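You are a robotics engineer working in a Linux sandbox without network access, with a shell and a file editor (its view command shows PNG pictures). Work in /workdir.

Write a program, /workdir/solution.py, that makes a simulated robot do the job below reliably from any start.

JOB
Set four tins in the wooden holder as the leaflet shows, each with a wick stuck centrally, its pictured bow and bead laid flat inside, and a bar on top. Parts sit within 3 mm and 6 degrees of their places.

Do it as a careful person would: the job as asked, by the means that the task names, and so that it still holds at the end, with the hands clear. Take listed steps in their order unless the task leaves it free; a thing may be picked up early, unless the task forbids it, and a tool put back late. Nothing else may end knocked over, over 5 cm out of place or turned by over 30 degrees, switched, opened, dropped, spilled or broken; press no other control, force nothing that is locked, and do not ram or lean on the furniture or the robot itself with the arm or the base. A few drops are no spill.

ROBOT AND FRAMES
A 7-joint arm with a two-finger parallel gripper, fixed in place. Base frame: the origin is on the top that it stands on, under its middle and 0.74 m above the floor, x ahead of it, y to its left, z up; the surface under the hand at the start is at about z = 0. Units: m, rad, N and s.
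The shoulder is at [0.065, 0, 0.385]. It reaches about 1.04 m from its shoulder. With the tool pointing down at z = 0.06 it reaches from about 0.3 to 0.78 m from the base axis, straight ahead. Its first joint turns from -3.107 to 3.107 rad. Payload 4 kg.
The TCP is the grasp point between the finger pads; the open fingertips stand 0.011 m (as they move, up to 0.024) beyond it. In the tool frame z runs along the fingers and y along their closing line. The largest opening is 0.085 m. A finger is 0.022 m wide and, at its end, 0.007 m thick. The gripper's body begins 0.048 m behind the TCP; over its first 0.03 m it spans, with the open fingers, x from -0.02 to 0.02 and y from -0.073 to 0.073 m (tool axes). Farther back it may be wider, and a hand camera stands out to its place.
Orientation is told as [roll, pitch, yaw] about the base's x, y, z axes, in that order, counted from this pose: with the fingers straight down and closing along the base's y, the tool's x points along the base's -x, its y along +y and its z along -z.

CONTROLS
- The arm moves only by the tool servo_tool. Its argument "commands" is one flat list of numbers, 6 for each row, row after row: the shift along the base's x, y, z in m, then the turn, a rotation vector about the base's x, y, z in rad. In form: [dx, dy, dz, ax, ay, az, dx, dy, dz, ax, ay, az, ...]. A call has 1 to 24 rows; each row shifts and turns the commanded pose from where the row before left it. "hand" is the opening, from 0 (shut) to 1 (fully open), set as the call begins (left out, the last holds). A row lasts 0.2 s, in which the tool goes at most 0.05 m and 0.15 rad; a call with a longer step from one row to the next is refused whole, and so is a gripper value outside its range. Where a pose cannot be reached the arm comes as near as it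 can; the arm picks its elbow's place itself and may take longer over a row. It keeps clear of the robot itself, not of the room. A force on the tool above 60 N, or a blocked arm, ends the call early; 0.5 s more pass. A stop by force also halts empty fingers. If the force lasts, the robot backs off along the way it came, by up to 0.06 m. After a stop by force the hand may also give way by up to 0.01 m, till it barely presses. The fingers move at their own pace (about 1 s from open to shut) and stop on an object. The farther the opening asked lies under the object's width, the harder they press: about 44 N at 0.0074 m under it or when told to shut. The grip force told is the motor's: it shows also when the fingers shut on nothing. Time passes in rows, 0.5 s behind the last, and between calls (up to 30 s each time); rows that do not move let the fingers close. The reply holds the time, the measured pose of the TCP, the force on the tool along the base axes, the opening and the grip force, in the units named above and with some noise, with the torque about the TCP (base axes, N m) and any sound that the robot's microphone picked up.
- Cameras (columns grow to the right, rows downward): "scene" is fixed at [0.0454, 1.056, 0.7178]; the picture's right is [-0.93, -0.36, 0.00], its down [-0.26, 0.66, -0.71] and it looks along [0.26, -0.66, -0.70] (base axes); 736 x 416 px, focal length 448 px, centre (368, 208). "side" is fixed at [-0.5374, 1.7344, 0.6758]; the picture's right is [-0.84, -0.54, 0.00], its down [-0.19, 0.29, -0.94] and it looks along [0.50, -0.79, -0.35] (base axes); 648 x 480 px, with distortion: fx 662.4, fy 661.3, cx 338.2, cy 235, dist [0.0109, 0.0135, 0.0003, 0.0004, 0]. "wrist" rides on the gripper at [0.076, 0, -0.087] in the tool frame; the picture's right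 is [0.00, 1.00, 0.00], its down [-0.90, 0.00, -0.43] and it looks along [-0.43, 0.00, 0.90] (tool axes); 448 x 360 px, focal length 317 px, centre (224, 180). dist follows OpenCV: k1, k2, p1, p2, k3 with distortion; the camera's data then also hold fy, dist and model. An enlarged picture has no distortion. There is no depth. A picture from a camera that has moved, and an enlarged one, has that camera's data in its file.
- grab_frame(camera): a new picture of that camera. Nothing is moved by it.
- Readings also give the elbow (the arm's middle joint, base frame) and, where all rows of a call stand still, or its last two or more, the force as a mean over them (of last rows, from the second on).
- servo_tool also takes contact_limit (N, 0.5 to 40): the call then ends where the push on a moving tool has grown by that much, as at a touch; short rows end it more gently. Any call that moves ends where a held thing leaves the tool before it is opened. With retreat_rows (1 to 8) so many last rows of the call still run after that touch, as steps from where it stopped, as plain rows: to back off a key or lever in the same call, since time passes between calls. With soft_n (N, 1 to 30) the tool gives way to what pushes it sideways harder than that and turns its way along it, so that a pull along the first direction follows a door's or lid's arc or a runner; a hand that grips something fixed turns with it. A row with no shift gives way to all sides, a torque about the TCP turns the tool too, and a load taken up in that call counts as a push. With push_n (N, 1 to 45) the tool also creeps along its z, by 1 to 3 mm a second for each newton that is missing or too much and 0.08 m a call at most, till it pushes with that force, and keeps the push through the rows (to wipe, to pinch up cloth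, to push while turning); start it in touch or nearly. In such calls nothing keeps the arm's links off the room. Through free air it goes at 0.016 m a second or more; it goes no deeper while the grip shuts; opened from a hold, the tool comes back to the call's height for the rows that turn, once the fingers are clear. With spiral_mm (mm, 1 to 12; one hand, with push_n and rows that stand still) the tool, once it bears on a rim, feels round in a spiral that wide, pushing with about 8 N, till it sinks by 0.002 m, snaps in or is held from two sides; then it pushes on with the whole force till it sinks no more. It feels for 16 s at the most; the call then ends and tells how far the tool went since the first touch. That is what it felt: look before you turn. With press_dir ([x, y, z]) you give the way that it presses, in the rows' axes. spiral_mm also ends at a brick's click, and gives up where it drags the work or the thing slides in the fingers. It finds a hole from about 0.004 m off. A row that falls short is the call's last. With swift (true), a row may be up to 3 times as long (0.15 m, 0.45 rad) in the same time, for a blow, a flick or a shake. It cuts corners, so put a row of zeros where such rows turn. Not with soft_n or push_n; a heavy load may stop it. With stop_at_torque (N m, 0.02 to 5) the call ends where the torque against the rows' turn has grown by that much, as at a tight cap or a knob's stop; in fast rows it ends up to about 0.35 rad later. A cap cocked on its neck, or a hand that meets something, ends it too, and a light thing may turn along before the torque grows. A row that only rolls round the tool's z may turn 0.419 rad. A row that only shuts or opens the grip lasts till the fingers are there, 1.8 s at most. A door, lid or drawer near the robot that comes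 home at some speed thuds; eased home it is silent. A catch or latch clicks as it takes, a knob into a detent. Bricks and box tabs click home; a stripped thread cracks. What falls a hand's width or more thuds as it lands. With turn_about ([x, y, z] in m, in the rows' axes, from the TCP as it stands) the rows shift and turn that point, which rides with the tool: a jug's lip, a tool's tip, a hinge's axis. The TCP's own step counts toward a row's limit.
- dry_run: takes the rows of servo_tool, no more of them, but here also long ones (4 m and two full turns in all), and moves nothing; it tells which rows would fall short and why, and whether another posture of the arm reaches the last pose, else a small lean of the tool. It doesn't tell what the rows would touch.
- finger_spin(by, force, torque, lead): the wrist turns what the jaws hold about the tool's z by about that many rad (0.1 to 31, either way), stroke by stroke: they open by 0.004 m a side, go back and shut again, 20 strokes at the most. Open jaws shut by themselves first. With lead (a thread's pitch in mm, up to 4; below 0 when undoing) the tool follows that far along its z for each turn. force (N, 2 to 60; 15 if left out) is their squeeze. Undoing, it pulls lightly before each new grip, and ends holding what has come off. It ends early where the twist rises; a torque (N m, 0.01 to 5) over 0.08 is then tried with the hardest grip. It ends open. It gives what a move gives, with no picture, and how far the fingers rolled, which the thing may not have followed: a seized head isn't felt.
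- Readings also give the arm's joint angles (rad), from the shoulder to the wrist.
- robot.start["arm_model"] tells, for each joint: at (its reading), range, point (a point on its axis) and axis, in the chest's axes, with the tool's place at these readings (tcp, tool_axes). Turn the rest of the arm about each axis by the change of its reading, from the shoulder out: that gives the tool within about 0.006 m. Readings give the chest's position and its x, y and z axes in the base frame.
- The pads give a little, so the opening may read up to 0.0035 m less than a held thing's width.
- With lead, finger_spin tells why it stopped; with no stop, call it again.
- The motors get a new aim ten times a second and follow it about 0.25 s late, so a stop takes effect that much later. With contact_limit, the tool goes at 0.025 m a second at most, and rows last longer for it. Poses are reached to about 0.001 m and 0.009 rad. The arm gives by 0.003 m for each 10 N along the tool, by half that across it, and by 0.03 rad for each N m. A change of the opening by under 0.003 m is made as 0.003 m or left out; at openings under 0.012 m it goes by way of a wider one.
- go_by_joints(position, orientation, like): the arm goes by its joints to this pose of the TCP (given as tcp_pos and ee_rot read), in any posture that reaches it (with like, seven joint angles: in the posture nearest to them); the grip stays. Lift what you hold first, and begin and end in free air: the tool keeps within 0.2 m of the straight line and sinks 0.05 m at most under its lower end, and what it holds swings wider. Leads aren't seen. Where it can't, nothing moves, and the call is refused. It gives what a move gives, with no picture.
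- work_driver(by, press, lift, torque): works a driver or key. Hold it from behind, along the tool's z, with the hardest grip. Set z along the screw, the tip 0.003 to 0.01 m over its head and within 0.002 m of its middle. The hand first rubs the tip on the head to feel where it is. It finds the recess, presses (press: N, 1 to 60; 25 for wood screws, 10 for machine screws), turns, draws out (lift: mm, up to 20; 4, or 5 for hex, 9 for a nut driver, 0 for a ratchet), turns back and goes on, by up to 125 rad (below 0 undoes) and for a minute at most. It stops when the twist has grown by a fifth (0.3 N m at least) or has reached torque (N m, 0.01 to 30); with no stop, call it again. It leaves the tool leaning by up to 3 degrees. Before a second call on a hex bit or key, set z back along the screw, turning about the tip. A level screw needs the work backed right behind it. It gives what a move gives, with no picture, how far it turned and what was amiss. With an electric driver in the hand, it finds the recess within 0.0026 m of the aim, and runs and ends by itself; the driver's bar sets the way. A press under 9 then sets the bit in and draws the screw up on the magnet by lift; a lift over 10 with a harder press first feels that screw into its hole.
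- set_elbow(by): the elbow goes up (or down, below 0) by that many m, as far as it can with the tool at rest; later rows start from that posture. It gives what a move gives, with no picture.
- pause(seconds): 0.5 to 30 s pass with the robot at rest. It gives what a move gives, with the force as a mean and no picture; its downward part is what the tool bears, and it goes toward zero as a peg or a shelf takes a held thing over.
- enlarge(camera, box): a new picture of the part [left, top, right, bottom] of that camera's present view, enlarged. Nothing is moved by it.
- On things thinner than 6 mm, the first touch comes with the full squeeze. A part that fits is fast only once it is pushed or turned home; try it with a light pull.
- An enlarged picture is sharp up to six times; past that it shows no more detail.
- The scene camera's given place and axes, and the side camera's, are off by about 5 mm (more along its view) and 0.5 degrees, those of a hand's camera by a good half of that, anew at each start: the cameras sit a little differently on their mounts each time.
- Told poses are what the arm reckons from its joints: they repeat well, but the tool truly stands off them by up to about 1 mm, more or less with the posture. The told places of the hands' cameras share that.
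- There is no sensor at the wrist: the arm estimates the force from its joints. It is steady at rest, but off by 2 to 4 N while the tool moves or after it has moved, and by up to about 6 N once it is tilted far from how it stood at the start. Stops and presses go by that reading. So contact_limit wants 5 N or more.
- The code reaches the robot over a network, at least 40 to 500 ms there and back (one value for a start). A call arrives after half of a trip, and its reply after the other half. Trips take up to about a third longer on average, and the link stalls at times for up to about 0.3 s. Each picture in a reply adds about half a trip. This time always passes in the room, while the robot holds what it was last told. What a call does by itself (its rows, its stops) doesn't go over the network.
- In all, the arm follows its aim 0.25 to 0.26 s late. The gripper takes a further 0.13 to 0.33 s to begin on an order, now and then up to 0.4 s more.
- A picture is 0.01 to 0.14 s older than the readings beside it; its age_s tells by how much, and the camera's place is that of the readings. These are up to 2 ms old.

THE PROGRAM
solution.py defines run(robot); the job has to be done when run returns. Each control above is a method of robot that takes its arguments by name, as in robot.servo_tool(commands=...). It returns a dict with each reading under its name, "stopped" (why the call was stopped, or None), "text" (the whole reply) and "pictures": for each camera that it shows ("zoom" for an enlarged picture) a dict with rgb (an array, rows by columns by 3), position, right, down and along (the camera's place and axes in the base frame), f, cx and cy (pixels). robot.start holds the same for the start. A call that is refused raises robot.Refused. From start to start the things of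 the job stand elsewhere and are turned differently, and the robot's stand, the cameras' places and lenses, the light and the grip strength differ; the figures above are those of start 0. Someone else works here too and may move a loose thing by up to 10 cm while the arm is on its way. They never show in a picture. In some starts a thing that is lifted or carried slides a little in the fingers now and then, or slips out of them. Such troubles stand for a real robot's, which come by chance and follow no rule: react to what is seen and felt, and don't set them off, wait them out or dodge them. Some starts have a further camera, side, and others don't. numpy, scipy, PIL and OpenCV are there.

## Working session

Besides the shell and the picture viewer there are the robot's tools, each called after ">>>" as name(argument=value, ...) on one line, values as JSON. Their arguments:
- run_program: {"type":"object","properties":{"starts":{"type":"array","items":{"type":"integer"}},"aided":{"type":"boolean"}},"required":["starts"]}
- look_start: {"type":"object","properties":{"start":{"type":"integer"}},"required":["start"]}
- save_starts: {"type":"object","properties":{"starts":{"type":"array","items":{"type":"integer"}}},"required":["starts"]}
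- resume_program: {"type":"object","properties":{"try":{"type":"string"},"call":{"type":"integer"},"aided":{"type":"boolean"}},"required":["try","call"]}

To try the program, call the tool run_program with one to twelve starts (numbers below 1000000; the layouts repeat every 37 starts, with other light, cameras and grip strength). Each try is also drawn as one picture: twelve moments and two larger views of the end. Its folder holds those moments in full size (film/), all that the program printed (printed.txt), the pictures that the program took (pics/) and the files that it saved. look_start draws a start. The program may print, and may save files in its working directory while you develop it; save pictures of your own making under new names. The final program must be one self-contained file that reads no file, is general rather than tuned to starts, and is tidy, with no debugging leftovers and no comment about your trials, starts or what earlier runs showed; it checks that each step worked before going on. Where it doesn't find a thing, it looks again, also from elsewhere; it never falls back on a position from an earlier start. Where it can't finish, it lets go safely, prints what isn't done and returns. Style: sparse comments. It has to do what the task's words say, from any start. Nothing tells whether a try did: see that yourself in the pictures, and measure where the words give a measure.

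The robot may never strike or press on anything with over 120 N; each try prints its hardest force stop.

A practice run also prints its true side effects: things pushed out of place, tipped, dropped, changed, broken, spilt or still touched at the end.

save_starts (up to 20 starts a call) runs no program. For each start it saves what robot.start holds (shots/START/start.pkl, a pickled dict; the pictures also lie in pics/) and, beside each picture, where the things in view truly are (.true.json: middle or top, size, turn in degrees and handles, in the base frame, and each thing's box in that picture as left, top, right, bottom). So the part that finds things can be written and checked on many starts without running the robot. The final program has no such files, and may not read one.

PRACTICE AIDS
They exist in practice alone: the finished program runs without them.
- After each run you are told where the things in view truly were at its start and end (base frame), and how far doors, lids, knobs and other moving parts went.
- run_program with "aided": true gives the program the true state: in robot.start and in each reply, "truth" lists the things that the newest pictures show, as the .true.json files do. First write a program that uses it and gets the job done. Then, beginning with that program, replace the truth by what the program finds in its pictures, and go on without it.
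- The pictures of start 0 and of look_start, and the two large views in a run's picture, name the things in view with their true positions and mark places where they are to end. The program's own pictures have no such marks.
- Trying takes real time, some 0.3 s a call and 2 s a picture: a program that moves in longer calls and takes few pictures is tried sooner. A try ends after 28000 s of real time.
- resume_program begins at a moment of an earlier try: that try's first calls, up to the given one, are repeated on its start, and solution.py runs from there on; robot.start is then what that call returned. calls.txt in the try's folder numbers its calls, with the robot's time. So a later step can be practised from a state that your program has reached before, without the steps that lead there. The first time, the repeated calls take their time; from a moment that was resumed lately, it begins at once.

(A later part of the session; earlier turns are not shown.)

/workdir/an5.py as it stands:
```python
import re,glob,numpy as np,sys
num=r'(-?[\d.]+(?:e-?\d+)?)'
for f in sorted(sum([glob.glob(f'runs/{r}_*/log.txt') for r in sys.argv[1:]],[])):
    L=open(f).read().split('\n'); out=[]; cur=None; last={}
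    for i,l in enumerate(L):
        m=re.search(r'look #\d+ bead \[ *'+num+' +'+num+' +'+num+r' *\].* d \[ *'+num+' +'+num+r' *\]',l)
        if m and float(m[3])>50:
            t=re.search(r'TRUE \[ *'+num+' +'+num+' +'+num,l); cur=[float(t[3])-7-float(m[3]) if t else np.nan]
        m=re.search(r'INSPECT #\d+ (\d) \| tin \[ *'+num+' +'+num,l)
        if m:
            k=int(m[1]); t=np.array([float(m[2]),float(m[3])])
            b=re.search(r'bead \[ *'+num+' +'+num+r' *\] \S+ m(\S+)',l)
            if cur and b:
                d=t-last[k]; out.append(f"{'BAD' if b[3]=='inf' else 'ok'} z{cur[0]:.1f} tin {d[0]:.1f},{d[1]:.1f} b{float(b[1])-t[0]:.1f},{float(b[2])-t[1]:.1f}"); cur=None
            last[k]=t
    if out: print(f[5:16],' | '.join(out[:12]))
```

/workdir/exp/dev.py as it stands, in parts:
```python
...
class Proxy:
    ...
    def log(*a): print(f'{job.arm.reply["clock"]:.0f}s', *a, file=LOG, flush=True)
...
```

>>> run_program(starts=[13,14,16,17,18,19], aided=true)

```text
start 13: the program ran to its end; ended at 2195 s after 1271 calls; force stops 0; side effects: none; picture: runs/082_start13/film.png
truly, at the start (base frame, m): unwicked tin middle [0.348, -0.074, 0.013], turned -37.0 degrees; tabbed wick middle [0.089, -0.29, 0.027], turned 32.0 degrees; puffy black bow middle [0.247, -0.251, 0.008], turned -170.0 degrees; large yellow bead middle [0.201, -0.209, 0.011], turned 180.0 degrees; wick bar middle [0.557, -0.331, 0.006], turned 106.0 degrees; unwicked tin middle [0.642, -0.171, 0.013], turned 143.0 degrees; tabbed wick middle [0.278, -0.37, 0.027], turned -133.0 degrees; puffy red bow middle [0.247, -0.167, 0.008], turned 165.0 degrees; large green bead middle [0.201, -0.293, 0.011], turned -180.0 degrees; wick bar middle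 [0.696, -0.435, 0.006], turned 36.0 degrees; unwicked tin middle [0.695, -0.264, 0.013], turned 80.0 degrees; tabbed wick middle [0.299, -0.318, 0.027], turned 14.0 degrees; puffy blue bow middle [0.247, -0.293, 0.008], turned -180.0 degrees; large pink bead middle [0.201, -0.167, 0.011], turned -180.0 degrees; wick bar middle [0.386, -0.383, 0.006], turned 155.0 degrees; unwicked tin middle [0.542, -0.229, 0.013], turned 115.0 degrees
truly, at the end (base frame, m): unwicked tin middle [0.443, -0.19, 0.019], turned -51.0 degrees; tabbed wick middle [0.357, -0.28, 0.035], turned 109.0 degrees; puffy black bow middle [0.442, -0.293, 0.013], turned -179.0 degrees; large yellow bead middle [0.443, -0.268, 0.016], turned 153.0 degrees; wick bar middle [0.442, -0.28, 0.035], turned 180.0 degrees; unwicked tin middle [0.443, -0.282, 0.019], turned 129.0 degrees; tabbed wick middle [0.443, -0.188, 0.035], turned -71.0 degrees; puffy red bow middle [0.356, -0.294, 0.013], turned -179.0 degrees; large green bead middle [0.356, -0.268, 0.016], turned 150.0 degrees; wick bar middle [0.357, -0.188, 0.035], turned 0.0 degrees; unwicked tin middle [0.357, -0.19, 0.019], turned 76.0 degrees; tabbed wick middle [0.442, -0.28, 0.035], turned 66.0 degrees; puffy blue bow middle [0.443, -0.202, 0.013], turned -180.0 degrees; large pink bead middle [0.443, -0.176, 0.016], turned 124.0 degrees; wick bar middle [0.444, -0.188, 0.035], turned -180.0 degrees; unwicked tin middle [0.357, -0.282, 0.019], turned 113.0 degrees
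All four tins are ready.
real 972

start 14: the program ran to its end; ended at 2025 s after 1828 calls; force stops 0; side effects: none; picture: runs/082_start14/film.png
truly, at the start (base frame, m): unwicked tin middle [0.047, 0.62, 0.013], turned 115.0 degrees; tabbed wick middle [0.336, 0.468, 0.027], turned 153.0 degrees; puffy black bow middle [0.238, 0.354, 0.008], turned -76.0 degrees; large yellow bead middle [0.199, 0.304, 0.011], turned -86.0 degrees; wick bar middle [0.447, 0.789, 0.006], turned -23.0 degrees; unwicked tin middle [0.229, 0.656, 0.013], turned 42.0 degrees; tabbed wick middle [0.363, 0.386, 0.027], turned -54.0 degrees; puffy red bow middle [0.154, 0.347, 0.008], turned -101.0 degrees; large green bead middle [0.283, 0.311, 0.011], turned -86.0 degrees; wick bar middle [0.342, 0.763, 0.006], turned 145.0 degrees; unwicked tin middle [0.23, 0.765, 0.013], turned 118.0 degrees; tabbed wick middle [0.347, 0.285, 0.027], turned 100.0 degrees; puffy blue bow middle [0.28, 0.357, 0.008], turned -86.0 degrees; large pink bead middle [0.157, 0.301, 0.011], turned -86.0 degrees; wick bar middle [0.366, 0.687, 0.006], turned 176.0 degrees; unwicked tin middle [0.064, 0.795, 0.013], turned -168.0 degrees
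truly, at the end (base frame, m): unwicked tin middle [0.282, 0.543, 0.019], turned 95.0 degrees; tabbed wick middle [0.189, 0.457, 0.036], turned -163.0 degrees; puffy black bow middle [0.294, 0.543, 0.013], turned -90.0 degrees; large yellow bead middle [0.199, 0.304, 0.011], turned -86.0 degrees; wick bar middle [0.447, 0.789, 0.006], turned -23.0 degrees; unwicked tin middle [0.189, 0.543, 0.019], turned 42.0 degrees; tabbed wick middle [0.28, 0.544, 0.035], turned -18.0 degrees; puffy red bow middle [0.294, 0.457, 0.013], turned -89.0 degrees; large green bead middle [0.283, 0.311, 0.011], turned -86.0 degrees; wick bar middle [0.342, 0.763, 0.006], turned 145.0 degrees; unwicked tin middle [0.189, 0.457, 0.019], turned 117.0 degrees; tabbed wick middle [0.187, 0.543, 0.035], turned 173.0 degrees; puffy blue bow middle [0.201, 0.544, 0.013], turned -91.0 degrees; large pink bead middle [0.148, 0.558, 0.022], turned -162.0 degrees; wick bar middle [0.366, 0.687, 0.006], turned 176.0 degrees; unwicked tin middle [0.282, 0.457, 0.019], turned 164.0 degrees
bead 1: the arm was stopped: stopped in row 14: the held thing left the tool; the commanded pose is now the measured one
bead 1: no bead was found
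bead 1: no bead was found
bead 1: no bead was found
bead 1: no bead was found
bead 1: no bead was found
bead 1: no bead was found
bead 1: no bead was found
bead 1: no bead was found
Stopping: bead 1 could not be put in
Not done: bow 4, bead 1, bead 2, bead 3, bead 4, bar 1, bar 2, bar 3, bar 4
real 1084

start 16: the program ran to its end; ended at 2846 s after 1805 calls; force stops 0; side effects: none; picture: runs/082_start16/film.png
truly, at the start (base frame, m): unwicked tin middle [0.267, 0.185, 0.013], turned -113.0 degrees; tabbed wick middle [0.489, -0.02, 0.027], turned 54.0 degrees; puffy black bow middle [0.317, -0.039, 0.008], turned -125.0 degrees; large yellow bead middle [0.255, -0.041, 0.011], turned -135.0 degrees; wick bar middle [0.711, 0.217, 0.006], turned -154.0 degrees; unwicked tin middle [0.538, 0.359, 0.013], turned 162.0 degrees; tabbed wick middle [0.397, -0.104, 0.027], turned 38.0 degrees; puffy red bow middle [0.258, 0.021, 0.008], turned -150.0 degrees; large green bead middle [0.314, -0.1, 0.011], turned -135.0 degrees; wick bar middle [0.406, 0.261, 0.006], turned -149.0 degrees; unwicked tin middle [0.628, 0.154, 0.013], turned -29.0 degrees; tabbed wick middle [0.259, -0.197, 0.027], turned -180.0 degrees; puffy blue bow middle [0.347, -0.068, 0.008], turned -135.0 degrees; large pink bead middle [0.225, -0.011, 0.011], turned -135.0 degrees; wick bar middle [0.62, 0.284, 0.006], turned -78.0 degrees; unwicked tin middle [0.516, 0.244, 0.013], turned -10.0 degrees
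truly, at the end (base frame, m): unwicked tin middle [0.351, 0.082, 0.019], turned -142.0 degrees; tabbed wick middle [0.475, 0.08, 0.035], turned 104.0 degrees; puffy black bow middle [0.486, 0.071, 0.013], turned -134.0 degrees; large yellow bead middle [0.255, -0.041, 0.011], turned -135.0 degrees; wick bar middle [0.711, 0.217, 0.006], turned -154.0 degrees; unwicked tin middle [0.416, 0.017, 0.019], turned 135.0 degrees; tabbed wick middle [0.528, 0.222, 0.029], turned 12.0 degrees; puffy red bow middle [0.423, 0.009, 0.013], turned -135.0 degrees; large green bead middle [0.314, -0.1, 0.011], turned -135.0 degrees; wick bar middle [0.406, 0.261, 0.006], turned -149.0 degrees; unwicked tin middle [0.526, 0.221, 0.013], turned -118.0 degrees; tabbed wick middle [0.415, 0.02, 0.035], turned -89.0 degrees; puffy blue bow middle [0.424, 0.138, 0.01], turned -144.0 degrees; large pink bead middle [0.537, 0.214, 0.009], turned -106.0 degrees; wick bar middle [0.62, 0.284, 0.006], turned -78.0 degrees; unwicked tin middle [0.477, 0.079, 0.019], turned -22.0 degrees
bow 2: no bow was found
bead 1: the tin is not in its place
tin 1: a tin is not where it was
tin 1: something is in the way of a bow
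tin 1: something is in the way of a bow
tin 1: something is in the way of a bow
tin 1: something is in the way of a bow
tin 1: something is in the way of a bow
tin 1: something is in the way of a bow
tin 1: something is in the way of a bow
tin 1: something is in the way of a bow
Stopping: tin 1 could not be put in
Not done: tin 1, wick 1, bow 1, bead 1, bead 2, bead 3, bead 4, bar 1, bar 2, bar 3, bar 4
real 1313

start 17: the program ran to its end; ended at 1763 s after 1020 calls; force stops 0; side effects: none; picture: runs/082_start17/film.png
truly, at the start (base frame, m): unwicked tin middle [0.559, 0.328, 0.013], turned 7.0 degrees; tabbed wick middle [0.322, 0.1, 0.027], turned 30.0 degrees; puffy black bow middle [0.423, -0.003, 0.008], turned -125.0 degrees; large yellow bead middle [0.361, -0.006, 0.011], turned -135.0 degrees; wick bar middle [0.729, 0.336, 0.006], turned 148.0 degrees; unwicked tin middle [0.793, 0.197, 0.013], turned -52.0 degrees; tabbed wick middle [0.468, 0.011, 0.027], turned 127.0 degrees; puffy red bow middle [0.364, 0.056, 0.008], turned -150.0 degrees; large green bead middle [0.42, -0.065, 0.011], turned -135.0 degrees; wick bar middle [0.655, 0.155, 0.006], turned 120.0 degrees; unwicked tin middle [0.594, 0.46, 0.013], turned 36.0 degrees; tabbed wick middle [0.301, -0.072, 0.033], turned -180.0 degrees; puffy blue bow middle [0.453, -0.033, 0.008], turned -135.0 degrees; large pink bead middle [0.331, 0.024, 0.011], turned -135.0 degrees; wick bar middle [0.739, 0.148, 0.006], turned -24.0 degrees; unwicked tin middle [0.675, 0.251, 0.013], turned -89.0 degrees
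truly, at the end (base frame, m): unwicked tin middle [0.518, 0.178, 0.019], turned -7.0 degrees; tabbed wick middle [0.521, 0.055, 0.035], turned 65.0 degrees; puffy black bow middle [0.593, 0.107, 0.013], turned -134.0 degrees; large yellow bead middle [0.575, 0.124, 0.016], turned 174.0 degrees; wick bar middle [0.522, 0.055, 0.035], turned -135.0 degrees; unwicked tin middle [0.458, 0.118, 0.019], turned -45.0 degrees; tabbed wick middle [0.582, 0.116, 0.035], turned 162.0 degrees; puffy red bow middle [0.531, 0.045, 0.013], turned -135.0 degrees; large green bead middle [0.512, 0.063, 0.016], turned -162.0 degrees; wick bar middle [0.456, 0.12, 0.035], turned 45.0 degrees; unwicked tin middle [0.522, 0.053, 0.019], turned -38.0 degrees; tabbed wick middle [0.457, 0.121, 0.035], turned -124.0 degrees; puffy blue bow middle [0.526, 0.17, 0.013], turned -135.0 degrees; large pink bead middle [0.508, 0.189, 0.016], turned 167.0 degrees; wick bar middle [0.582, 0.116, 0.035], turned 45.0 degrees; unwicked tin middle [0.584, 0.115, 0.019], turned -90.0 degrees
Not done: wick 4
real 782

start 18: the program ran to its end; ended at 1880 s after 1557 calls; force stops 0; side effects: none; picture: runs/082_start18/film.png
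truly, at the start (base frame, m): unwicked tin middle [0.275, 0.641, 0.013], turned -128.0 degrees; tabbed wick middle [0.224, 0.185, 0.007], turned -180.0 degrees; puffy black bow middle [0.301, 0.297, 0.008], turned -80.0 degrees; large yellow bead middle [0.259, 0.251, 0.011], turned -90.0 degrees; wick bar middle [0.483, 0.8, 0.006], turned 164.0 degrees; unwicked tin middle [0.138, 0.767, 0.013], turned -87.0 degrees; tabbed wick middle [0.183, 0.239, 0.035], turned 54.0 degrees; puffy red bow middle [0.217, 0.297, 0.008], turned -105.0 degrees; large green bead middle [0.343, 0.251, 0.011], turned -90.0 degrees; wick bar middle [0.409, 0.701, 0.006], turned 129.0 degrees; unwicked tin middle [0.069, 0.47, 0.013], turned -53.0 degrees; tabbed wick middle [0.413, 0.248, 0.004], turned -84.0 degrees; puffy blue bow middle [0.343, 0.297, 0.008], turned -90.0 degrees; large pink bead middle [0.217, 0.251, 0.011], turned -90.0 degrees; wick bar middle [0.359, 0.79, 0.006], turned -70.0 degrees; unwicked tin middle [0.163, 0.635, 0.013], turned 75.0 degrees
truly, at the end (base frame, m): unwicked tin middle [0.332, 0.493, 0.019], turned -144.0 degrees; tabbed wick middle [0.228, 0.185, 0.007], turned -179.0 degrees; puffy black bow middle [0.301, 0.297, 0.008], turned -80.0 degrees; large yellow bead middle [0.259, 0.251, 0.011], turned -90.0 degrees; wick bar middle [0.483, 0.8, 0.006], turned 164.0 degrees; unwicked tin middle [0.239, 0.407, 0.019], turned -118.0 degrees; tabbed wick middle [0.33, 0.494, 0.035], turned 80.0 degrees; puffy red bow middle [0.217, 0.297, 0.008], turned -105.0 degrees; large green bead middle [0.343, 0.251, 0.011], turned -90.0 degrees; wick bar middle [0.409, 0.701, 0.006], turned 129.0 degrees; unwicked tin middle [0.24, 0.494, 0.019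], turned -71.0 degrees; tabbed wick middle [0.33, 0.407, 0.035], turned 57.0 degrees; puffy blue bow middle [0.343, 0.297, 0.008], turned -90.0 degrees; large pink bead middle [0.217, 0.251, 0.011], turned -90.0 degrees; wick bar middle [0.359, 0.79, 0.006], turned -70.0 degrees; unwicked tin middle [0.332, 0.407, 0.019], turned 63.0 degrees
tin 1: the grip on a tin failed
wick 4: the arm was stopped: stopped in row 3: the held thing left the tool; the commanded pose is now the measured one
wick 4: the arm was stopped: stopped in row 3: the held thing left the tool; the commanded pose is now the measured one
wick 4: the arm was stopped: stopped in row 3: the held thing left the tool; the commanded pose is now the measured one
wick 4: the grip on a wick failed
wick 4: the arm was stopped: stopped in row 3: the held thing left the tool; the commanded pose is now the measured one
wick 4: the arm was stopped: stopped in row 3: the held thing left the tool; the commanded pose is now the measured one
wick 4: the arm was stopped: stopped in row 3: the held thing left the tool; the commanded pose is now the measured one
wick 4: the arm was stopped: stopped in row 3: the held thing left the tool; the commanded pose is now the measured one
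wick 4: the arm was stopped: stopped in row 3: the held thing left the tool; the commanded pose is now the measured one
Stopping: wick 4 could not be put in
Not done: wick 4, bow 1, bow 2, bow 3, bow 4, bead 1, bead 2, bead 3, bead 4, bar 1, bar 2, bar 3, bar 4
real 1154

start 19: the program ran to its end; ended at 2446 s after 1707 calls; force stops 0; side effects: none; picture: runs/082_start19/film.png
truly, at the start (base frame, m): unwicked tin middle [0.289, 0.641, 0.013], turned -55.0 degrees; tabbed wick middle [0.166, 0.522, 0.027], turned 74.0 degrees; puffy black bow middle [0.327, 0.349, 0.008], turned -79.0 degrees; large yellow bead middle [0.286, 0.302, 0.011], turned -89.0 degrees; wick bar middle [0.187, 0.629, 0.006], turned 167.0 degrees; unwicked tin middle [0.176, 0.746, 0.013], turned -103.0 degrees; tabbed wick middle [0.15, 0.486, 0.027], turned 135.0 degrees; puffy red bow middle [0.243, 0.347, 0.008], turned -104.0 degrees; large green bead middle [0.37, 0.304, 0.011], turned -89.0 degrees; wick bar middle [0.396, 0.783, 0.006], turned 42.0 degrees; unwicked tin middle [0.429, 0.451, 0.013], turned -155.0 degrees; tabbed wick middle [0.458, 0.326, 0.027], turned -33.0 degrees; puffy blue bow middle [0.369, 0.35, 0.008], turned -89.0 degrees; large pink bead middle [0.244, 0.301, 0.011], turned -89.0 degrees; wick bar middle [0.37, 0.69, 0.006], turned 109.0 degrees; unwicked tin middle [0.274, 0.737, 0.013], turned 57.0 degrees
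truly, at the end (base frame, m): unwicked tin middle [0.239, 0.543, 0.019], turned -56.0 degrees; tabbed wick middle [0.329, 0.543, 0.035], turned 91.0 degrees; puffy black bow middle [0.343, 0.542, 0.013], turned -90.0 degrees; large yellow bead middle [0.317, 0.545, 0.016], turned 175.0 degrees; wick bar middle [0.237, 0.544, 0.035], turned 90.0 degrees; unwicked tin middle [0.24, 0.457, 0.019], turned -101.0 degrees; tabbed wick middle [0.237, 0.544, 0.035], turned 156.0 degrees; puffy red bow middle [0.343, 0.459, 0.013], turned -91.0 degrees; large green bead middle [0.317, 0.458, 0.016], turned -111.0 degrees; wick bar middle [0.329, 0.459, 0.035], turned 90.0 degrees; unwicked tin middle [0.331, 0.543, 0.019], turned -138.0 degrees; tabbed wick middle [0.329, 0.458, 0.035], turned -27.0 degrees; puffy blue bow middle [0.251, 0.544, 0.013], turned -89.0 degrees; large pink bead middle [0.225, 0.544, 0.016], turned -146.0 degrees; wick bar middle [0.329, 0.543, 0.035], turned 90.0 degrees; unwicked tin middle [0.331, 0.457, 0.019], turned 67.0 degrees
wick 3: the wick does not stick
All four tins are ready.
real 1133
```

```bash
cd /workdir; ls runs | tail -7; cat last; for s in 13 17 19; do echo == $s; grep INSPECT runs/082_start$s/log.txt | tail -4 | tr -s ' ' | sed 's/ 0.0 m/ m/g; s/ s[01]\.[0-9]*//g; s/INSPECT/I/' | cut -c1-220; done; python an5.py 082
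```

```text
081_start17
082_start13
082_start14
082_start16
082_start17
082_start18
082_start19
#!/bin/bash
r=$(ls -d runs/*_start* | tail -1); echo $r; grep -E "${1:- W |INSP|!!}" $r/log.txt | tr -s ' ' | sed 's/ 0.0 m/ m/g; s/ s[01]\.[0-9]*//g; s/ q .*//; s/INSPECT/I/; s/ t0//g' | cut -c1-${2:-230}
== 13
2172s I #206 0 | tin [-0.02 -0.05] m0.02 t0 | wick [-2.39 -0.11] m0.80 t0 | bow [11.21 0.12] 0.2 m0.76 t0 | bead [-14.52 0.19] m0.64 t0 | bar [-1.97 0.63] 0.1 m0.69 t0
2178s I #209 1 | tin [-0.43 -0.26] m0.17 t0 | wick [-2.41 -0.77] m0.84 t0 | bow [11.05 -0.75] 0.9 m0.85 t0 | bead [-14.14 0.43] m0.53 t0 | bar [-1.75 -0.72] 0.1 m0.63 t0
2184s I #212 2 | tin [ 0.32 -0.3 ] m0.14 t0 | wick [-2.15 -0.51] m0.83 t0 | bow [11.58 -0.6 ] 0.6 m0.88 t0 | bead [-13.89 -0.62] m0.55 t0 | bar [-1.6 -1.34] 0.1 m0.73
2190s I #215 3 | tin [-0.41 0.02] m0.14 t0 | wick [-1.95 0.45] m0.67 | bow [11.29 -0.54] -0.7 m0.92 | bead [-14.34 -0.05] m0.58 | bar [-1.51 0.27] -0.1 m0.51 t0
== 17
1740s I #156 0 | tin [ 0.1 -0.44] m0.15 t0 | wick [-2.12 -0. ] m0.76 | bow [11.28 -0.26] -0.1 m0.78 t0 | bead [-14.52 0.11] m0.70 t0 | bar [-1.55 0.52] 0.8 m0.64
1746s I #159 1 | tin [-0.15 0.81] m0.27 t0 | wick [-1.95 0.75] m0.69 t0 | bow [11.25 1.52] 0.8 m0.92 t0 | bead [-13.2 0.95] m0.37 t0 | bar [-2.25 0.19] -0.3 m0.75 t0
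1752s I #162 2 | tin [-0.15 -0.47] m0.17 t0 | wick [-2.12 0.4 ] m0.72 t0 | bow [10.97 0.47] -0.1 m0.80 t0 | bead [-14.45 -0.25] m0.62 t0 | bar [-2. 0.82] -0.0 m0.75 t0
1758s I #165 3 | tin [0.5 0.1] m0.17 t0 | wick [-2.5 0.75] m1.03 t0 | bow [11.52 -0.79] 0.5 m0.88 | bead [-14.8 -0.65] m0.93 | bar [-2.32 0.58] -0.2 m0.95 t0
== 19
2430s I #275 0 | tin [-0.16 0.2 ] m0.09 t0 | wick [-2.86 0.37] m0.96 t0 | bow [11.48 1.14] 1.2 m0.93 t0 | bead [-14.52 0.41] m0.65 t0 | bar [-2.36 0.87] 0.1 m0.84 t0
2434s I #278 1 | tin [-0.18 -0.24] m0.10 t0 | wick [-2.54 -0.52] m0.86 t0 | bow [11.14 -0.81] -0.3 m0.81 t0 | bead [-14.78 1.56] m0.90 t0 | bar [-2.36 -0.13] -0.3 m0.79 t0
2438s I #281 2 | tin [-0.4 0.14] m0.14 t0 | wick [-2.45 0.63] m0.84 t0 | bow [10.68 1.77] -0.8 m0.90 t0 | bead [-14.27 0.95] m0.64 t0 | bar [-2.13 1.53] 0.4 m0.87 t0
2443s I #284 3 | tin [ 0.16 -0.42] m0.15 t0 | wick [-1.97 -0.53] m0.71 | bow [11.4 -0.34] 3.6 m0.82 | bead [-13.66 -0.11] m0.42 | bar [-1.7 0.4] 0.2 m0.68
082_start13 ok z0.5 tin 0.0,0.1 b-14.5,0.3 | ok z-0.1 tin 0.0,0.1 b-13.9,0.7 | ok z0.5 tin 0.1,-0.0 b-14.3,-0.3 | BAD znan tin 0.2,0.4 b-14.8,4.8 | ok znan tin 0.0,0.0 b-14.1,-0.0
082_start14 BAD z0.1 tin -0.1,0.0 b-15.7,-3.1 | BAD z-0.2 tin 0.2,0.4 b-15.1,-5.4
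082_start17 ok z-0.4 tin -0.4,-0.6 b-14.6,0.6 | ok z0.0 tin -0.0,0.0 b-13.2,0.1 | ok z0.8 tin -0.1,-0.1 b-14.4,0.2 | ok znan tin -0.9,-0.3 b-15.9,-1.4 | ok znan tin 0.0,0.2 b-15.4,-0.7
082_start19 ok z0.5 tin 0.1,0.2 b-14.3,0.2 | BAD z0.2 tin -0.1,0.0 b-13.7,2.4 | BAD z1.1 tin -0.2,-0.9 b-15.0,-4.3 | ok z-0.2 tin -0.1,0.3 b-14.6,1.7 | ok z0.6 tin -0.0,0.3 b-16.0,0.2 | ok z-0.1 tin -0.3,0.5 b-13.9,0.8 | BAD znan tin -0.2,-0.3 b-15.3,-4.5 | ok znan tin 0.1,0.1 b-13.8,0.2
```

```bash
cd /workdir && grep -n "^!!" runs/082_start16/log.txt | head -3; ./cl 082 16 1000 2000 170 | tail -42
```

```text
167:!! bow 2: no bow was found
268:!! bead 1: the tin is not in its place
288:!! tin 1: a tin is not where it was
1667s STOCK 753 
 tin [-55.26 77.99 14. ] yaw 45.1 sc 0.79 
 bar [116.81 76.85 0. ] yaw 120.5 sc 0.98 
 bar [ 1.81 290.08 0. ] yaw 146.2 sc 0.97 
 bar [112.82 306.83 0. ] yaw 71.1 sc 0.92 
 bar [-133.61 121.26 0. ] yaw 76.3 sc 0.87 
 wick [-55.84 80.96 16. ] yaw 45.1 ax [-0.01 -0.01 1. ] sc 0.89 
 bead [ 57. -198.98 4. ] yaw -137.5 sc 0.83 
 bead [ 15.12 -199.03 4. ] yaw -176.5 sc 0.81 
 bead [ -26.9 -198.5 4. ] yaw -154.7 sc 0.78
1667s PLAN None wick [-55.84 80.96 16. ] yaw 45.1 ax [-0.01 -0.01 1. ] sc 0.89 cost 0.0 twist 0.08 w 0.018
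1712s parked
1712s PLAN 0 tin [-55.26 77.99 14. ] yaw 45.1 sc 0.79 cost 0.0 twist 0.08 w 0.072
!! tin 1: a tin is not where it was
1825s STOCK 828 
 tin [-20.37 178.54 0. ] yaw 45.1 sc 0.86 
 bar [116.36 76.88 0. ] yaw 120.5 sc 0.93 
 bar [ 1.41 290.04 0. ] yaw 146.1 sc 0.93 
 bar [112.34 307.07 0. ] yaw 71.2 sc 0.90 
 bar [-133.91 121.01 0. ] yaw 75.9 sc 0.87 
 wick [-20.16 181.38 2. ] yaw 45.1 ax [-0. -0.01 1. ] sc 0.83 
 bead [ -7.84 181.38 2. ] yaw -139.6 sc 0.89 
 bow [-34.67 48.13 6. ] yaw -9.0 sc 0.83 
 bead [ 57.33 -199.31 4. ] yaw -164.8 sc 0.83 
 bead [ -27.29 -199.02 4. ] yaw -134.0 sc 0.82 
 bead [ 15.49 -199.34 4. ] yaw -123.0 sc 0.81
1861s W examined bow [-33.67 47.85 6. ] yaw -9.3 sc 0.83 flat True [0. 0. 1.] TRUE [-34.52 46.25 10. ] yaw -9 tilt 0
1861s PLAN None bow [-33.67 47.85 6. ] yaw -9.3 sc 0.83 cost 0.0 twist -1.33 w 0.032
!! tin 1: something is in the way of a bow
1983s STOCK 913 
 tin [-20.73 179.6 0. ] yaw 45.1 sc 0.85 
 bar [ 1.77 290.11 0. ] yaw 146.8 sc 0.97 
 bar [116.49 77.44 0. ] yaw 120.6 sc 0.95 
 bar [-134.03 121.49 0. ] yaw 76.3 sc 0.93 
 bar [112.33 307.59 0. ] yaw 71.0 sc 0.88 
 wick [-19.95 181.35 2. ] yaw 45.1 ax [-0. -0.01 1. ] sc 0.86 
 bead [ -7.77 181.62 2. ] yaw 163.1 sc 0.91 
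 bow [-34.9 48.25 6. ] yaw -8.9 sc 0.83 
 bead [ 15.04 -198.67 4. ] yaw -75.9 sc 0.81 
 bead [ 57.39 -198.43 4. ] yaw -66.1 sc 0.81 
 bead [ -26.98 -199.21 4. ] yaw -146.2 sc 0.79
1983s PLAN None bow [-34.9 48.25 6. ] yaw -8.9 sc 0.83 cost 0.0 twist -1.33 w 0.032
```

```bash
cd /workdir && sed -n 252,270p runs/082_start16/log.txt | tr -s ' ' | cut -c1-200; t=$(sed -n 267p runs/082_start16/log.txt | cut -ds -f1); awk -v t=$t '$2+0>=t-22 && $2+0<=t+16' runs/082_start16/trace.txt | tr -s ' ' | cut -c1-190 | sed 's/ q \[[^]]*\]//'; for s in 14 19 13; do echo == $s; grep -E "INSPECT.*bead" runs/082_start$s/log.txt | grep -v "bar" | tr -s ' ' | sed 's/ 0.0 m/ m/g; s/ s[01]\.[0-9]*//g; s/INSPECT/I/' | cut -c1-220 | head -9; grep -A6 -E "look #[0-9]+ bead" runs/082_start$s/log.txt | grep took | cut -c1-40 | tr '\n' ' '; done
```

```text
1462s took gap 0.0133 16.1 q [-0.2 0.9 -0.2 2.3 0.4 0.5 -0.4]
1474s STOP stopped in row 5: the force on the tool changed by as much as was asked; the commanded pose now lies on the row's line, as far along as the tool got gap 0.0133
1476s STOP stopped in row 1: the force on the tool changed by as much as was asked; the commanded pose now lies on the row's line, as far along as the tool got gap 0.0133
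1476s feel [ -0.14 0.38 -12.6 ] True z 32.3 F [2.1 1.5 2.6]
1480s parked
1500s W examined bead [-199.64 59.99 0. ] yaw -74.9 sc 0.94 flat False [0. 0. 1.] TRUE [-200.01 58.68 7. ] yaw 52 tilt 0
1500s W stood True 52 tilt 0
1500s PLAN 0 bead [-199.64 59.99 0. ] yaw -74.9 sc 0.94 cost 0.0 direct True rights False lean [ 0. -0. 0.] twist -0.01 w 0.022
1509s look #108 bead [-199.37 60.66 0. ] yaw -74.9 sc 0.96 d [0.28 0.66] 0.0 TRUE [-200.01 58.68 7. ] yaw 52 tilt 0
1517s feel [ -0.33 0.45 -13.57] False z 31.8 F [ 1.2 -0.9 2.1]
1524s took gap 0.0137 16.2 q [ 0.8 0.8 0. 2.1 -0. 0.3 0. ]
1529s look #109 tin [-45.34 43.26 6. ] yaw 45.1 sc 1.00 d [ 0.33 -0.29] 0.0 TRUE [-46.54 42.69 19. ] yaw 108 tilt 0
1529s look #110 bead [-60.09 44.17 72.15] yaw -169.7 sc 0.94 d [-0.45 0.74] 0.0 TRUE [-62.1 44.08 79. ] yaw -44 tilt 2
1539s glide left -0.91
1545s glide left -1.05
1555s glide left -0.91
!! bead 1: the tin is not in its place
1570s W withdraw 0 ('tin', 'wick', 'bow', 'bead', 'bar')
1667s STOCK 753 
876 1534s servo 6 [ 0.1 -0.8 -63. 0. 0. 0. ] -> [411.9 144.6 41.3] [ 0. -1. 2264.] F [ 0. -0. 1.] 0.0137 
877 1535s servo 1 [-0.5 0.6 -0.2 0. 0. 0. ] -> [410.8 145.6 41.3] [ 0. 0. 2264.] F [ 1. -0. 4.] 0.0137 
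878 1539s servo 14 [-1.2 1.2 0. 0. 0. 0. ] -> [408.9 147.3 41.2] [ 0. -1. 2264.] F [ 1. -1. 4.] 0.0137 
879 1540s servo 1 [ 2.1 -1.5 0. 0. 0. 0. ] -> [411.5 145. 41.4] [ 0. -1. 2264.] F [-1. -0. 5.] 0.0137 
880 1542s servo 2 [-0.5 0.8 -0.4 3.6 0.4 7. ] -> [411.1 146.3 41.3] [ 0. 0. 2273.] F [0. 0. 3.] 0.0137 
881 1545s servo 12 [-1. 1. 0. 0. 0. 0.] -> [409.7 148.3 41.1] [ 0. 0. 2273.] F [0. 1. 4.] 0.0137 
882 1546s servo 1 [ 1.3 -2.5 0. 0. 0. 0. ] -> [411.2 144.9 41.2] [ 0. 0. 2273.] F [ 1. -0. 3.] 0.0137 
883 1548s servo 2 [-0.2 0.9 -0.2 4.3 1.1 -2. ] -> [410.6 146.6 41.3] [ -5. -11. 2274.] F [2. 0. 3.] 0.0137 
884 1549s servo 1 [ 0.2 -0.4 -0.2 0. 0. 0. ] -> [410.6 146.6 41.3] [ -5. -11. 2274.] F [2. 0. 3.] 0.0137 
885 1550s servo 1 [ 0.2 -0.4 -0.2 0. 0. 0. ] -> [411.5 145.5 41.1] [ -7. -8. 2274.] F [0. 0. 6.] 0.0137 
886 1555s servo 19 [-1.6 1.6 0. 0. 0. 0. ] -> [409.2 147.6 41.2] [ -7. -10. 2274.] F [0. 0. 4.] 0.0137 
887 1557s servo 1 [0. 0. 0. 0. 0. 0.] -> [409.2 147. 39.5] [ -5. -11. 2274.] F [-0. 1. 1.] 0.0167 
888 1558s servo 1 [0. 0. 0. 0. 0. 0.] -> [409.3 147.1 39.5] [ -5. -11. 2274.] F [-0. 1. 1.] 0.0167 
889 1560s servo 5 [ 0.7 -0.7 12. 0. 0. 0. ] -> [409.5 147. 51.6] [ -7. -10. 2274.] F [-0. -1. -1.] 0.0167 
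890 1562s servo 5 [ 0. 0. 58. 0. 0. 0.] -> [409.7 146.8 109.6] [ -4. -7. 2272.] F [-1. -0. -0.] 0.0167 
891 1564s servo 1 [0. 0. 0. 0. 0. 0.] -> [409.4 146.6 109.1] [ -2. -7. 2274.] F [-1. -0. -0.] 0.0851 
892 1567s servo 11 [ -6.1 30. -8.4 -411.9 -210. -427.1] -> [404.2 176.2 101.4] [ -4. 443. 1831.] F [ 1. -1. 1.] 0.0851 
893 1570s set_e 1 [0 0 0 0 0 0] -> [403.8 176.4 101.3] [ -4. 445. 1831.] F [1. 0. 1.] 0.0851 
== 14
1083s I #123 0 | tin [-0.01 0.58] m0.19 t0 | wick [-2.12 0.87] m0.76 t0 | bow [11.7 1.42] -1.3 m1.01 t0 | bead [-15.68 -2.5 ] minf t38
1222s I #139 0 | tin [-0.21 0.3 ] m0.12 t0 | wick [-2.37 0.63] m0.82 t0 | bow [11.19 1.34] -0.6 m0.88 t0 | bead [-15.34 -5.07] minf t38
1064s   took gap 0.0144 18.3 q [ 1.2  0. 1099s   took gap 0.014 18.2 q [ 1.4  1.  1198s   took gap 0.0137 18.2 q [ 1.4  1. 1237s   took gap 0.0144 18.3 q [ 1.4  0. 1356s   took gap 0.014 17.8 q [ 1.3  1.  == 19
1209s I #147 0 | tin [-0.12 0.29] m0.11 t0 | wick [-2.82 0.46] m0.95 t0 | bow [11.39 1.21] 1.2 m0.90 t0 | bead [-14.38 0.46] m0.61 t0
1268s I #152 1 | tin [ 0.62 -0.4 ] m0.25 t0 | wick [-1.83 -0.64] m0.82 t0 | bow [13.21 -3.29] -4.9 m1.75 t0 | bead [-13.09 1.96] minf t38
1505s I #176 1 | tin [-0.5 -0.47] m0.23 t0 | wick [-2.86 -0.86] m1.00 t0 | bow [11.15 -1.84] 0.1 m0.99 t0 | bead [-15.52 -4.78] minf t38
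1716s I #198 1 | tin [-0.52 -0.01] m0.17 t0 | wick [-2.87 -0.29] m0.96 t0 | bow [10.74 -0.69] -0.3 m0.80 t0 | bead [-15.11 1.65] m1.00 t0
1755s I #203 2 | tin [0.24 0.6 ] m0.22 t0 | wick [-1.78 0.91] m0.68 t0 | bow [11.41 0.81] -0.3 m0.86 t0 | bead [-15.74 0.78] m1.13 t0
1957s I #225 2 | tin [-0.39 0.19] m0.15 t0 | wick [-2.44 0.68] m0.85 t0 | bow [10.67 1.78] -0.7 m0.89 t0 | bead [-14.26 0.97] m0.64 t0
2010s I #230 3 | tin [-0.14 -0.13] m0.06 t0 | wick [-2.38 -0.21] m0.80 | bow [12.22 0.23] -0.4 m1.10 | bead [-15.47 -4.63] minf
2170s I #246 3 | tin [ 0.03 -0.3 ] m0.10 t0 | wick [-2.1 -0.41] m0.71 | bow [11.21 -0.32] 3.6 m0.76 | bead [-13.73 -0.08] m0.39
1184s   took gap 0.0136 16.3 q [ 0.9  0. 1225s   took gap 0.0136 17.5 q [ 0.8  0. 1283s   took gap 0.0145 15.9 q [ 1.2  1. 1468s   took gap 0.0139 15.9 q [ 1.4  0. 1523s   took gap 0.0139 15.4 q [ 1.   1. 1684s   took gap 0.0136 17.9 q [ 1.7  1. 1732s   took gap 0.0139 17.4 q [ 0.6  0. 1772s   took gap 0.0145 17.1 q [ 1.   0. 1933s   took gap 0.0136 18.3 q [ 1.3  0. 1972s   took gap 0.0139 18.5 q [ 0.7  0. 2030s   took gap 0.0145 14.1 q [ 1.3  0. 2144s   took gap 0.0136 18.6 q [ 1.3  0. 2192s   took gap 0.0139 16.9 q [ 1.3  1. == 13
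1434s I #135 0 | tin [0.12 0.03] m0.04 t0 | wick [-2.26 -0.03] m0.79 t0 | bow [11.22 0.19] 0.2 m0.76 t0 | bead [-14.38 0.3 ] m0.64 t0
1481s I #140 1 | tin [-0.34 -0.2 ] m0.13 t0 | wick [-2.32 -0.71] m0.81 t0 | bow [11.02 -0.7 ] 0.9 m0.81 t0 | bead [-14.24 0.5 ] m0.57 t0
1536s I #145 2 | tin [ 0.43 -0.32] m0.18 t0 | wick [-2.04 -0.53] m0.83 t0 | bow [11.65 -0.65] 0.7 m0.91 t0 | bead [-13.9 -0.63] m0.58 t0
1592s I #150 3 | tin [-0.08 0.36] m0.12 t0 | wick [-1.63 0.61] m0.58 | bow [11.59 -0.58] -0.8 m0.94 | bead [-14.84 5.14] minf
1914s I #178 3 | tin [-0.28 -0.07] m0.10 t0 | wick [-1.82 0.36] m0.62 | bow [11.37 -0.64] -0.7 m0.90 | bead [-14.34 -0.12] m0.58
1352s   took gap 0.0141 5.1 q [-1.   0.8 1407s   took gap 0.0132 4.2 q [-0.2  0.8 1457s   took gap 0.0132 3.2 q [-0.9  0.7 1502s   took gap 0.0135 3.8 q [-1.3  0.8 1563s   took gap 0.0135 3.5 q [-1.2  0.7 1616s   took gap 0.0141 19.7 q [-0.5  0. 1885s   took gap 0.0129 3.1 q [-0.4  0.8 1941s   took gap 0.0141 4.9 q [-0.9  0.9 
```

```bash
cd /workdir && python - <<'E'
import glob,re,numpy as np
for f in sorted(glob.glob('runs/082_*/log.txt')+glob.glob('runs/077_*/log.txt')+glob.glob('runs/070_*/log.txt')):
    z=None;D={};Wk=[]
    for l in open(f):
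        m=re.search(r'feel \[-0. -0. -8.\] True z (\S+)',l)
        if m: z=float(m[1])
        m=re.search(r'INSPECT #\d+ (\d)',l)
        if m:
            if z and z>39 and z<44: D.setdefault(m[1],[]).append(z)
            z=None
    print(f[5:16],{k:(min(v),float(np.median(v)),max(v)) for k,v in D.items()})
E
grep -E "TRUE.*" runs/082_start16/log.txt | grep -E "look #(9[0-9]|10[0-9]) " | tr -s ' ' | cut -c1-150; grep INSPECT runs/082_start16/log.txt | grep " 0 |" | tail -4 | tr -s ' '| cut -c1-220
```

```text
070_start10 {'0': (39.8, 40.35, 40.8), '1': (39.9, 40.3, 40.7), '2': (39.9, 40.0, 40.9), '3': (40.2, 40.6, 41.0)}
070_start2/ {'0': (40.9, 41.1, 41.8), '1': (40.8, 41.0, 41.2), '2': (40.8, 41.05, 42.0), '3': (40.7, 41.1, 41.9)}
070_start3/ {'1': (39.8, 40.0, 40.9), '2': (40.0, 40.1, 41.0), '3': (39.8, 40.55, 41.1)}
070_start5/ {'0': (40.3, 40.3, 40.3), '1': (40.3, 41.2, 41.3), '2': (40.3, 40.4, 41.2), '3': (40.3, 40.65, 41.0)}
070_start6/ {'0': (40.4, 40.45, 41.4), '1': (40.4, 40.5, 40.7), '2': (40.5, 40.85, 41.2), '3': (41.3, 41.3, 41.3)}
070_start8/ {'0': (40.3, 41.0, 41.2), '1': (40.3, 40.3, 40.3), '2': (41.1, 41.1, 41.1), '3': (40.4, 40.6, 41.3)}
077_start12 {'0': (39.8, 39.9, 40.8), '1': (39.8, 39.9, 40.6), '2': (39.9, 40.6, 40.7), '3': (39.8, 39.8, 40.7)}
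077_start13 {'0': (40.5, 40.7, 41.6), '1': (40.6, 41.150000000000006, 41.7), '2': (40.7, 41.150000000000006, 41.6), '3': (40.6, 40.7, 41.6)}
077_start14 {}
077_start15 {'0': (40.0, 40.2, 41.7), '1': (40.0, 40.2, 40.9), '2': (40.0, 40.95, 41.0), '3': (40.0, 40.3, 41.2)}
077_start16 {'0': (40.8, 41.7, 42.0), '1': (40.8, 41.0, 42.0), '3': (40.6, 40.8, 41.3)}
077_start17 {'0': (40.9, 41.1, 42.1), '1': (41.0, 41.400000000000006, 42.1), '2': (41.0, 41.5, 42.0), '3': (40.9, 41.05, 41.9)}
082_start13 {'1': (41.1, 41.1, 41.1), '2': (40.5, 40.5, 40.5), '3': (40.5, 40.55, 41.4)}
082_start14 {'0': (41.8, 41.9, 42.6), '1': (41.6, 41.9, 42.7), '2': (41.7, 42.5, 42.7), '3': (41.6, 41.7, 42.6)}
082_start16 {'0': (41.7, 42.25, 42.7), '1': (42.6, 42.6, 42.6), '3': (41.7, 42.4, 42.6)}
082_start17 {'0': (40.3, 40.3, 41.5), '1': (41.3, 41.3, 41.3), '2': (40.5, 40.5, 40.5)}
082_start18 {}
082_start19 {'1': (41.4, 41.6, 42.4), '2': (41.5, 41.6, 42.3), '3': (41.5, 41.5, 42.6)}
1329s look #94 tin [-45.29 -43.16 6. ] yaw 45.1 sc 1.00 d [ 0.93 -0.58] 0.0 TRUE [-46.38 -43.58 19. ] yaw -7 tilt 0
1451s look #104 bead [ -67.69 -199.35 4. ] yaw -127.2 sc 0.96 d [1.42 0.11] 0.0 TRUE [ -69.44 -199.89 11. ] yaw 0 tilt 0
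1509s look #108 bead [-199.37 60.66 0. ] yaw -74.9 sc 0.96 d [0.28 0.66] 0.0 TRUE [-200.01 58.68 7. ] yaw 52 tilt 0
1529s look #109 tin [-45.34 43.26 6. ] yaw 45.1 sc 1.00 d [ 0.33 -0.29] 0.0 TRUE [-46.54 42.69 19. ] yaw 108 tilt 0
791s INSPECT #61 0 | tin [0.63 0.5 ] 0.0 m0.27 s1.00 t0 | wick [-1.95 0.74] 0.0 m0.86 s1.00 t0 | bow [10.61 1.46] 0.8 m0.78 s0.93 t5
823s INSPECT #63 0 | tin [0.78 0.34] 0.0 m0.28 s1.00 t0 | wick [-1.81 0.4 ] 0.0 m0.86 s1.00 t0 | bow [11.93 1.11] 0.9 m1.03 s0.93 t0
849s INSPECT #65 0 | tin [0.78 0.33] 0.0 m0.28 s1.00 t0 | wick [-1.8 0.41] 0.0 m0.86 s1.00 t0 | bow [12.12 -0.25] 0.8 m1.02 s0.93 t0
879s INSPECT #67 0 | tin [0.33 0.55] 0.0 m0.21 s1.00 t0 | wick [-2.3 0.7] 0.0 m0.88 s1.00 t0 | bow [11.23 -0.08] 0.8 m0.76 s0.94 t0
```

```bash
cd /workdir && sed -n '/^def calibrate/,$p' src/c_view.py; sed -n '/def mounted/,/def project/p' src/c_view.py; cat an3.py; python an3.py 082 | cut -c1-200; grep INSPECT runs/082_start17/log.txt | grep " 3 |" | tr -s ' '| sed 's/ 0.0 m/ m/g' | cut -c1-150; grep -h "glide left" runs/082_*/log.txt | awk '{print $NF}' | python -c "
import sys,numpy as np
x=np.array([float(l) for l in sys.stdin]); print(len(x),np.histogram(x,[-9,-1,-.7,-.35,0,.35,9])[0])"
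```

```text
def calibrate(views, holder):
    """From the labels: the hand camera's mounting error with the bench's height, and the holder's frame."""
    sights = [(view, k, find_label(view, holder, k)) for view in views for k in range(4)]
    sights = [sight for sight in sights if sight[2] is not None]
    if len(sights) < 8:
        raise Trouble("the holder's labels were not seen often enough")

    def misses(x):
        labels = Frame(x[6:9], x[9]).out(LABELS, HOLDER_TOP + x[8])
        camera_turn, out = turn(x[3:6]), []
        for view, k, pixel in sights:
            position, axes = view.told
            d = ((labels[k] - position) @ axes.T - x[:3]) @ camera_turn
            out.append((view.centre + view.f * d[:2] / d[2] - pixel) * d[2] / view.f / 0.0004)
        return np.concatenate(out + [x[:3] / 0.006, x[3:6] / 0.01, x[8:9] / 0.002])

    fit = least_squares(misses, np.r_[np.zeros(6), holder.origin[:2], 0.0, holder.yaw], loss="soft_l1", x_scale=0.001)
    spread = 0.0004 * np.median(abs(fit.fun[:-7]))
    if spread > 0.001:
        raise Trouble("the hand's camera could not be calibrated")
    return np.append(fit.x[:6], fit.x[8]), Frame(at_height(fit.x[6:8], 0.0), fit.x[9])


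    def mounted(self, error):
        """Allows for the camera sitting off its told place, and masks the fingers and the robot's stand."""
        position, axes = self.told[0] - error[6] * UP, self.told[1]
        self.position, self.axes = position + error[:3] @ axes, turn(error[3:6]).T @ axes
        tool = Pose(position - axes.T @ CAMERA_AXES @ CAMERA_AT, axes.T @ CAMERA_AXES)
        self.free[:] = 1
        for low, high in finger_boxes(self.gap):
            self.hide(tool.out(corners(low, high)))
        stand = corners(*STAND)
        if ((stand - self.position) @ self.axes[2]).min() > 0.02:
            self.hide(stand)
        return self

    def hide(self, points):
        self.free[self.outline(points)] = 0

    def project(self, points):
import re,glob,numpy as np,sys
num=r'(-?[\d.]+(?:e-?\d+)?)'
R=[]
for f in sorted(sum([glob.glob(f'runs/{r}_*/log.txt') for r in sys.argv[1:]],[])):
    L=open(f).read().split('\n'); seen={}; first={}
    for i,l in enumerate(L):
        m=re.search(r'INSPECT #\d+ (\d) \| tin \[ *'+num+' +'+num+r' *\].*?wick \[ *'+num+' +'+num,l)
        if m:
            k=int(m[1]); tx,ty,wx,wy=map(float,m.groups()[1:])
            if 'bar' not in l: seen.setdefault(k,[]).append((wx-tx,wy-ty))
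            if k not in first:
                t=w=None; n=0
                for p in L[i-1::-1]:
                    if 'PLAN' in p: break
                    q=re.search(r'look #\d+ (tin|wick) \[ *'+num+' +'+num+' +'+num,p)
                    if q and q[1]=='wick' and float(q[4])<10: n+=1
                    if q and q[1]=='tin' and t is None: t=np.array([float(q[2]),float(q[3])])
                    if q and q[1]=='wick' and w is None: w=np.array([float(q[2]),float(q[3])])
                first[k]=(w-t,n-1) if w is not None and t is not None else (np.array([np.nan]*2),0)
    s=''
    for k in sorted(seen):
        a=np.median(seen[k],0); R.append([*a,*first[k][0]]); s+=f' | {a[0]:.2f} {a[1]:.2f} ({first[k][0][0]:.2f} {first[k][0][1]:.2f} n{first[k][1]})'
    print(f[5:16],s)
R=np.array(R); print(np.nanmean(R,0),np.nanstd(R,0),np.nanmean(R[:,:2]-R[:,2:],0),np.nanstd(R[:,:2]-R[:,2:],0))
082_start13  | -2.37 -0.10 (-2.17 0.10 n1) | -1.98 -0.47 (-2.00 -0.42 n1) | -2.52 -0.27 (-2.46 0.05 n2) | -1.54 0.31 (-1.30 0.30 n9)
082_start14  | -2.09 0.35 (-2.01 0.39 n1) | -2.15 0.05 (-2.24 0.25 n1) | -2.19 -0.65 (-1.96 -0.27 n1) | -0.62 -0.05 (-2.20 -0.50 n1)
082_start16  | -2.58 0.16 (-2.23 0.42 n1) | -1.95 -0.89 (-2.06 -0.65 n1) | -2.34 1.23 (-2.30 0.35 n4) | -2.26 0.13 (-2.03 0.25 n1)
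082_start17  | -2.17 0.53 (-2.26 0.18 n2) | -1.78 -0.06 (-1.96 -0.28 n3) | -1.96 0.89 (-1.85 0.68 n3) | -2.79 1.19 (-2.20 1.10 n3)
082_start18  | -1.89 0.40 (-2.15 0.74 n7) | -1.92 0.83 (-2.34 0.77 n2) | -1.96 -0.41 (-2.07 -0.56 n2)
082_start19  | -2.69 0.17 (-1.96 0.37 n5) | -2.35 -0.24 (-1.89 0.21 n1) | -2.01 0.35 (-2.06 0.45 n1) | -2.13 -0.14 (-1.96 0.29 n2)
[-2.0976087   0.14391304 -2.07217391  0.18347826] [0.42775925 0.5340696  0.22370315 0.44384299] [-0.02543478 -0.03956522] [0.42997703 0.31103234]
348s INSPECT #15 3 | tin [-0.24 -0.42] m0.16 s1.00 t0
749s INSPECT #62 3 | tin [ 0.66 -0.29] m0.24 s1.00 t0 | wick [-1.94 0.88] m0.95 s1.00 t0
1094s INSPECT #92 3 | tin [ 0.52 -0.58] m0.26 s1.00 t0 | wick [-2.2 0.77] m1.01 s1.00 t0 | bow [10.74 -0.73] -0.0 m0.68 s0.89
1314s INSPECT #112 3 | tin [-0.39 -0.84] m0.31 s1.00 t0 | wick [-3.25 0.36] m1.09 s1.00 t0 | bow [ 9.85 -0.86] 2.2 m0.55 s0.89 | bead [-16.25 -2.19] m
1355s INSPECT #115 3 | tin [-0.61 -0.73] m0.32 s1.00 t0 | wick [-3.46 0.5 ] m1.16 s1.00 t0 | bow [ 9.87 -1.76] 1.3 m0.75 s0.89
1412s INSPECT #120 3 | tin [ 0.42 -0.19] m0.15 s1.00 t0 | wick [-2.29 0.93] m0.98 s0.99 t0 | bow [11.42 -1.05] 0.6 m0.89 s0.91
1488s INSPECT #128 3 | tin [ 0.45 -0.02] m0.15 s1.00 t0 | wick [-2.55 0.63] m1.03 s0.98 t0 | bow [11.44 -0.93] 0.4 m0.88 s0.89 | bead [-14.92 -0.75] m
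1734s INSPECT #153 3 | tin [0.53 0.17] m0.18 s1.00 t0 | wick [-2.48 0.83] m1.03 s0.98 t0 | bow [11.54 -0.73] 0.5 m0.88 s0.90 | bead [-14.74 -0.59] m0.
1758s INSPECT #165 3 | tin [0.5 0.1] m0.17 s1.00 t0 | wick [-2.5 0.75] m1.03 s0.98 t0 | bow [11.52 -0.79] 0.5 m0.88 s0.90 | bead [-14.8 -0.65] m0.93 s
217 [ 8 21 41 75 70  2]
```

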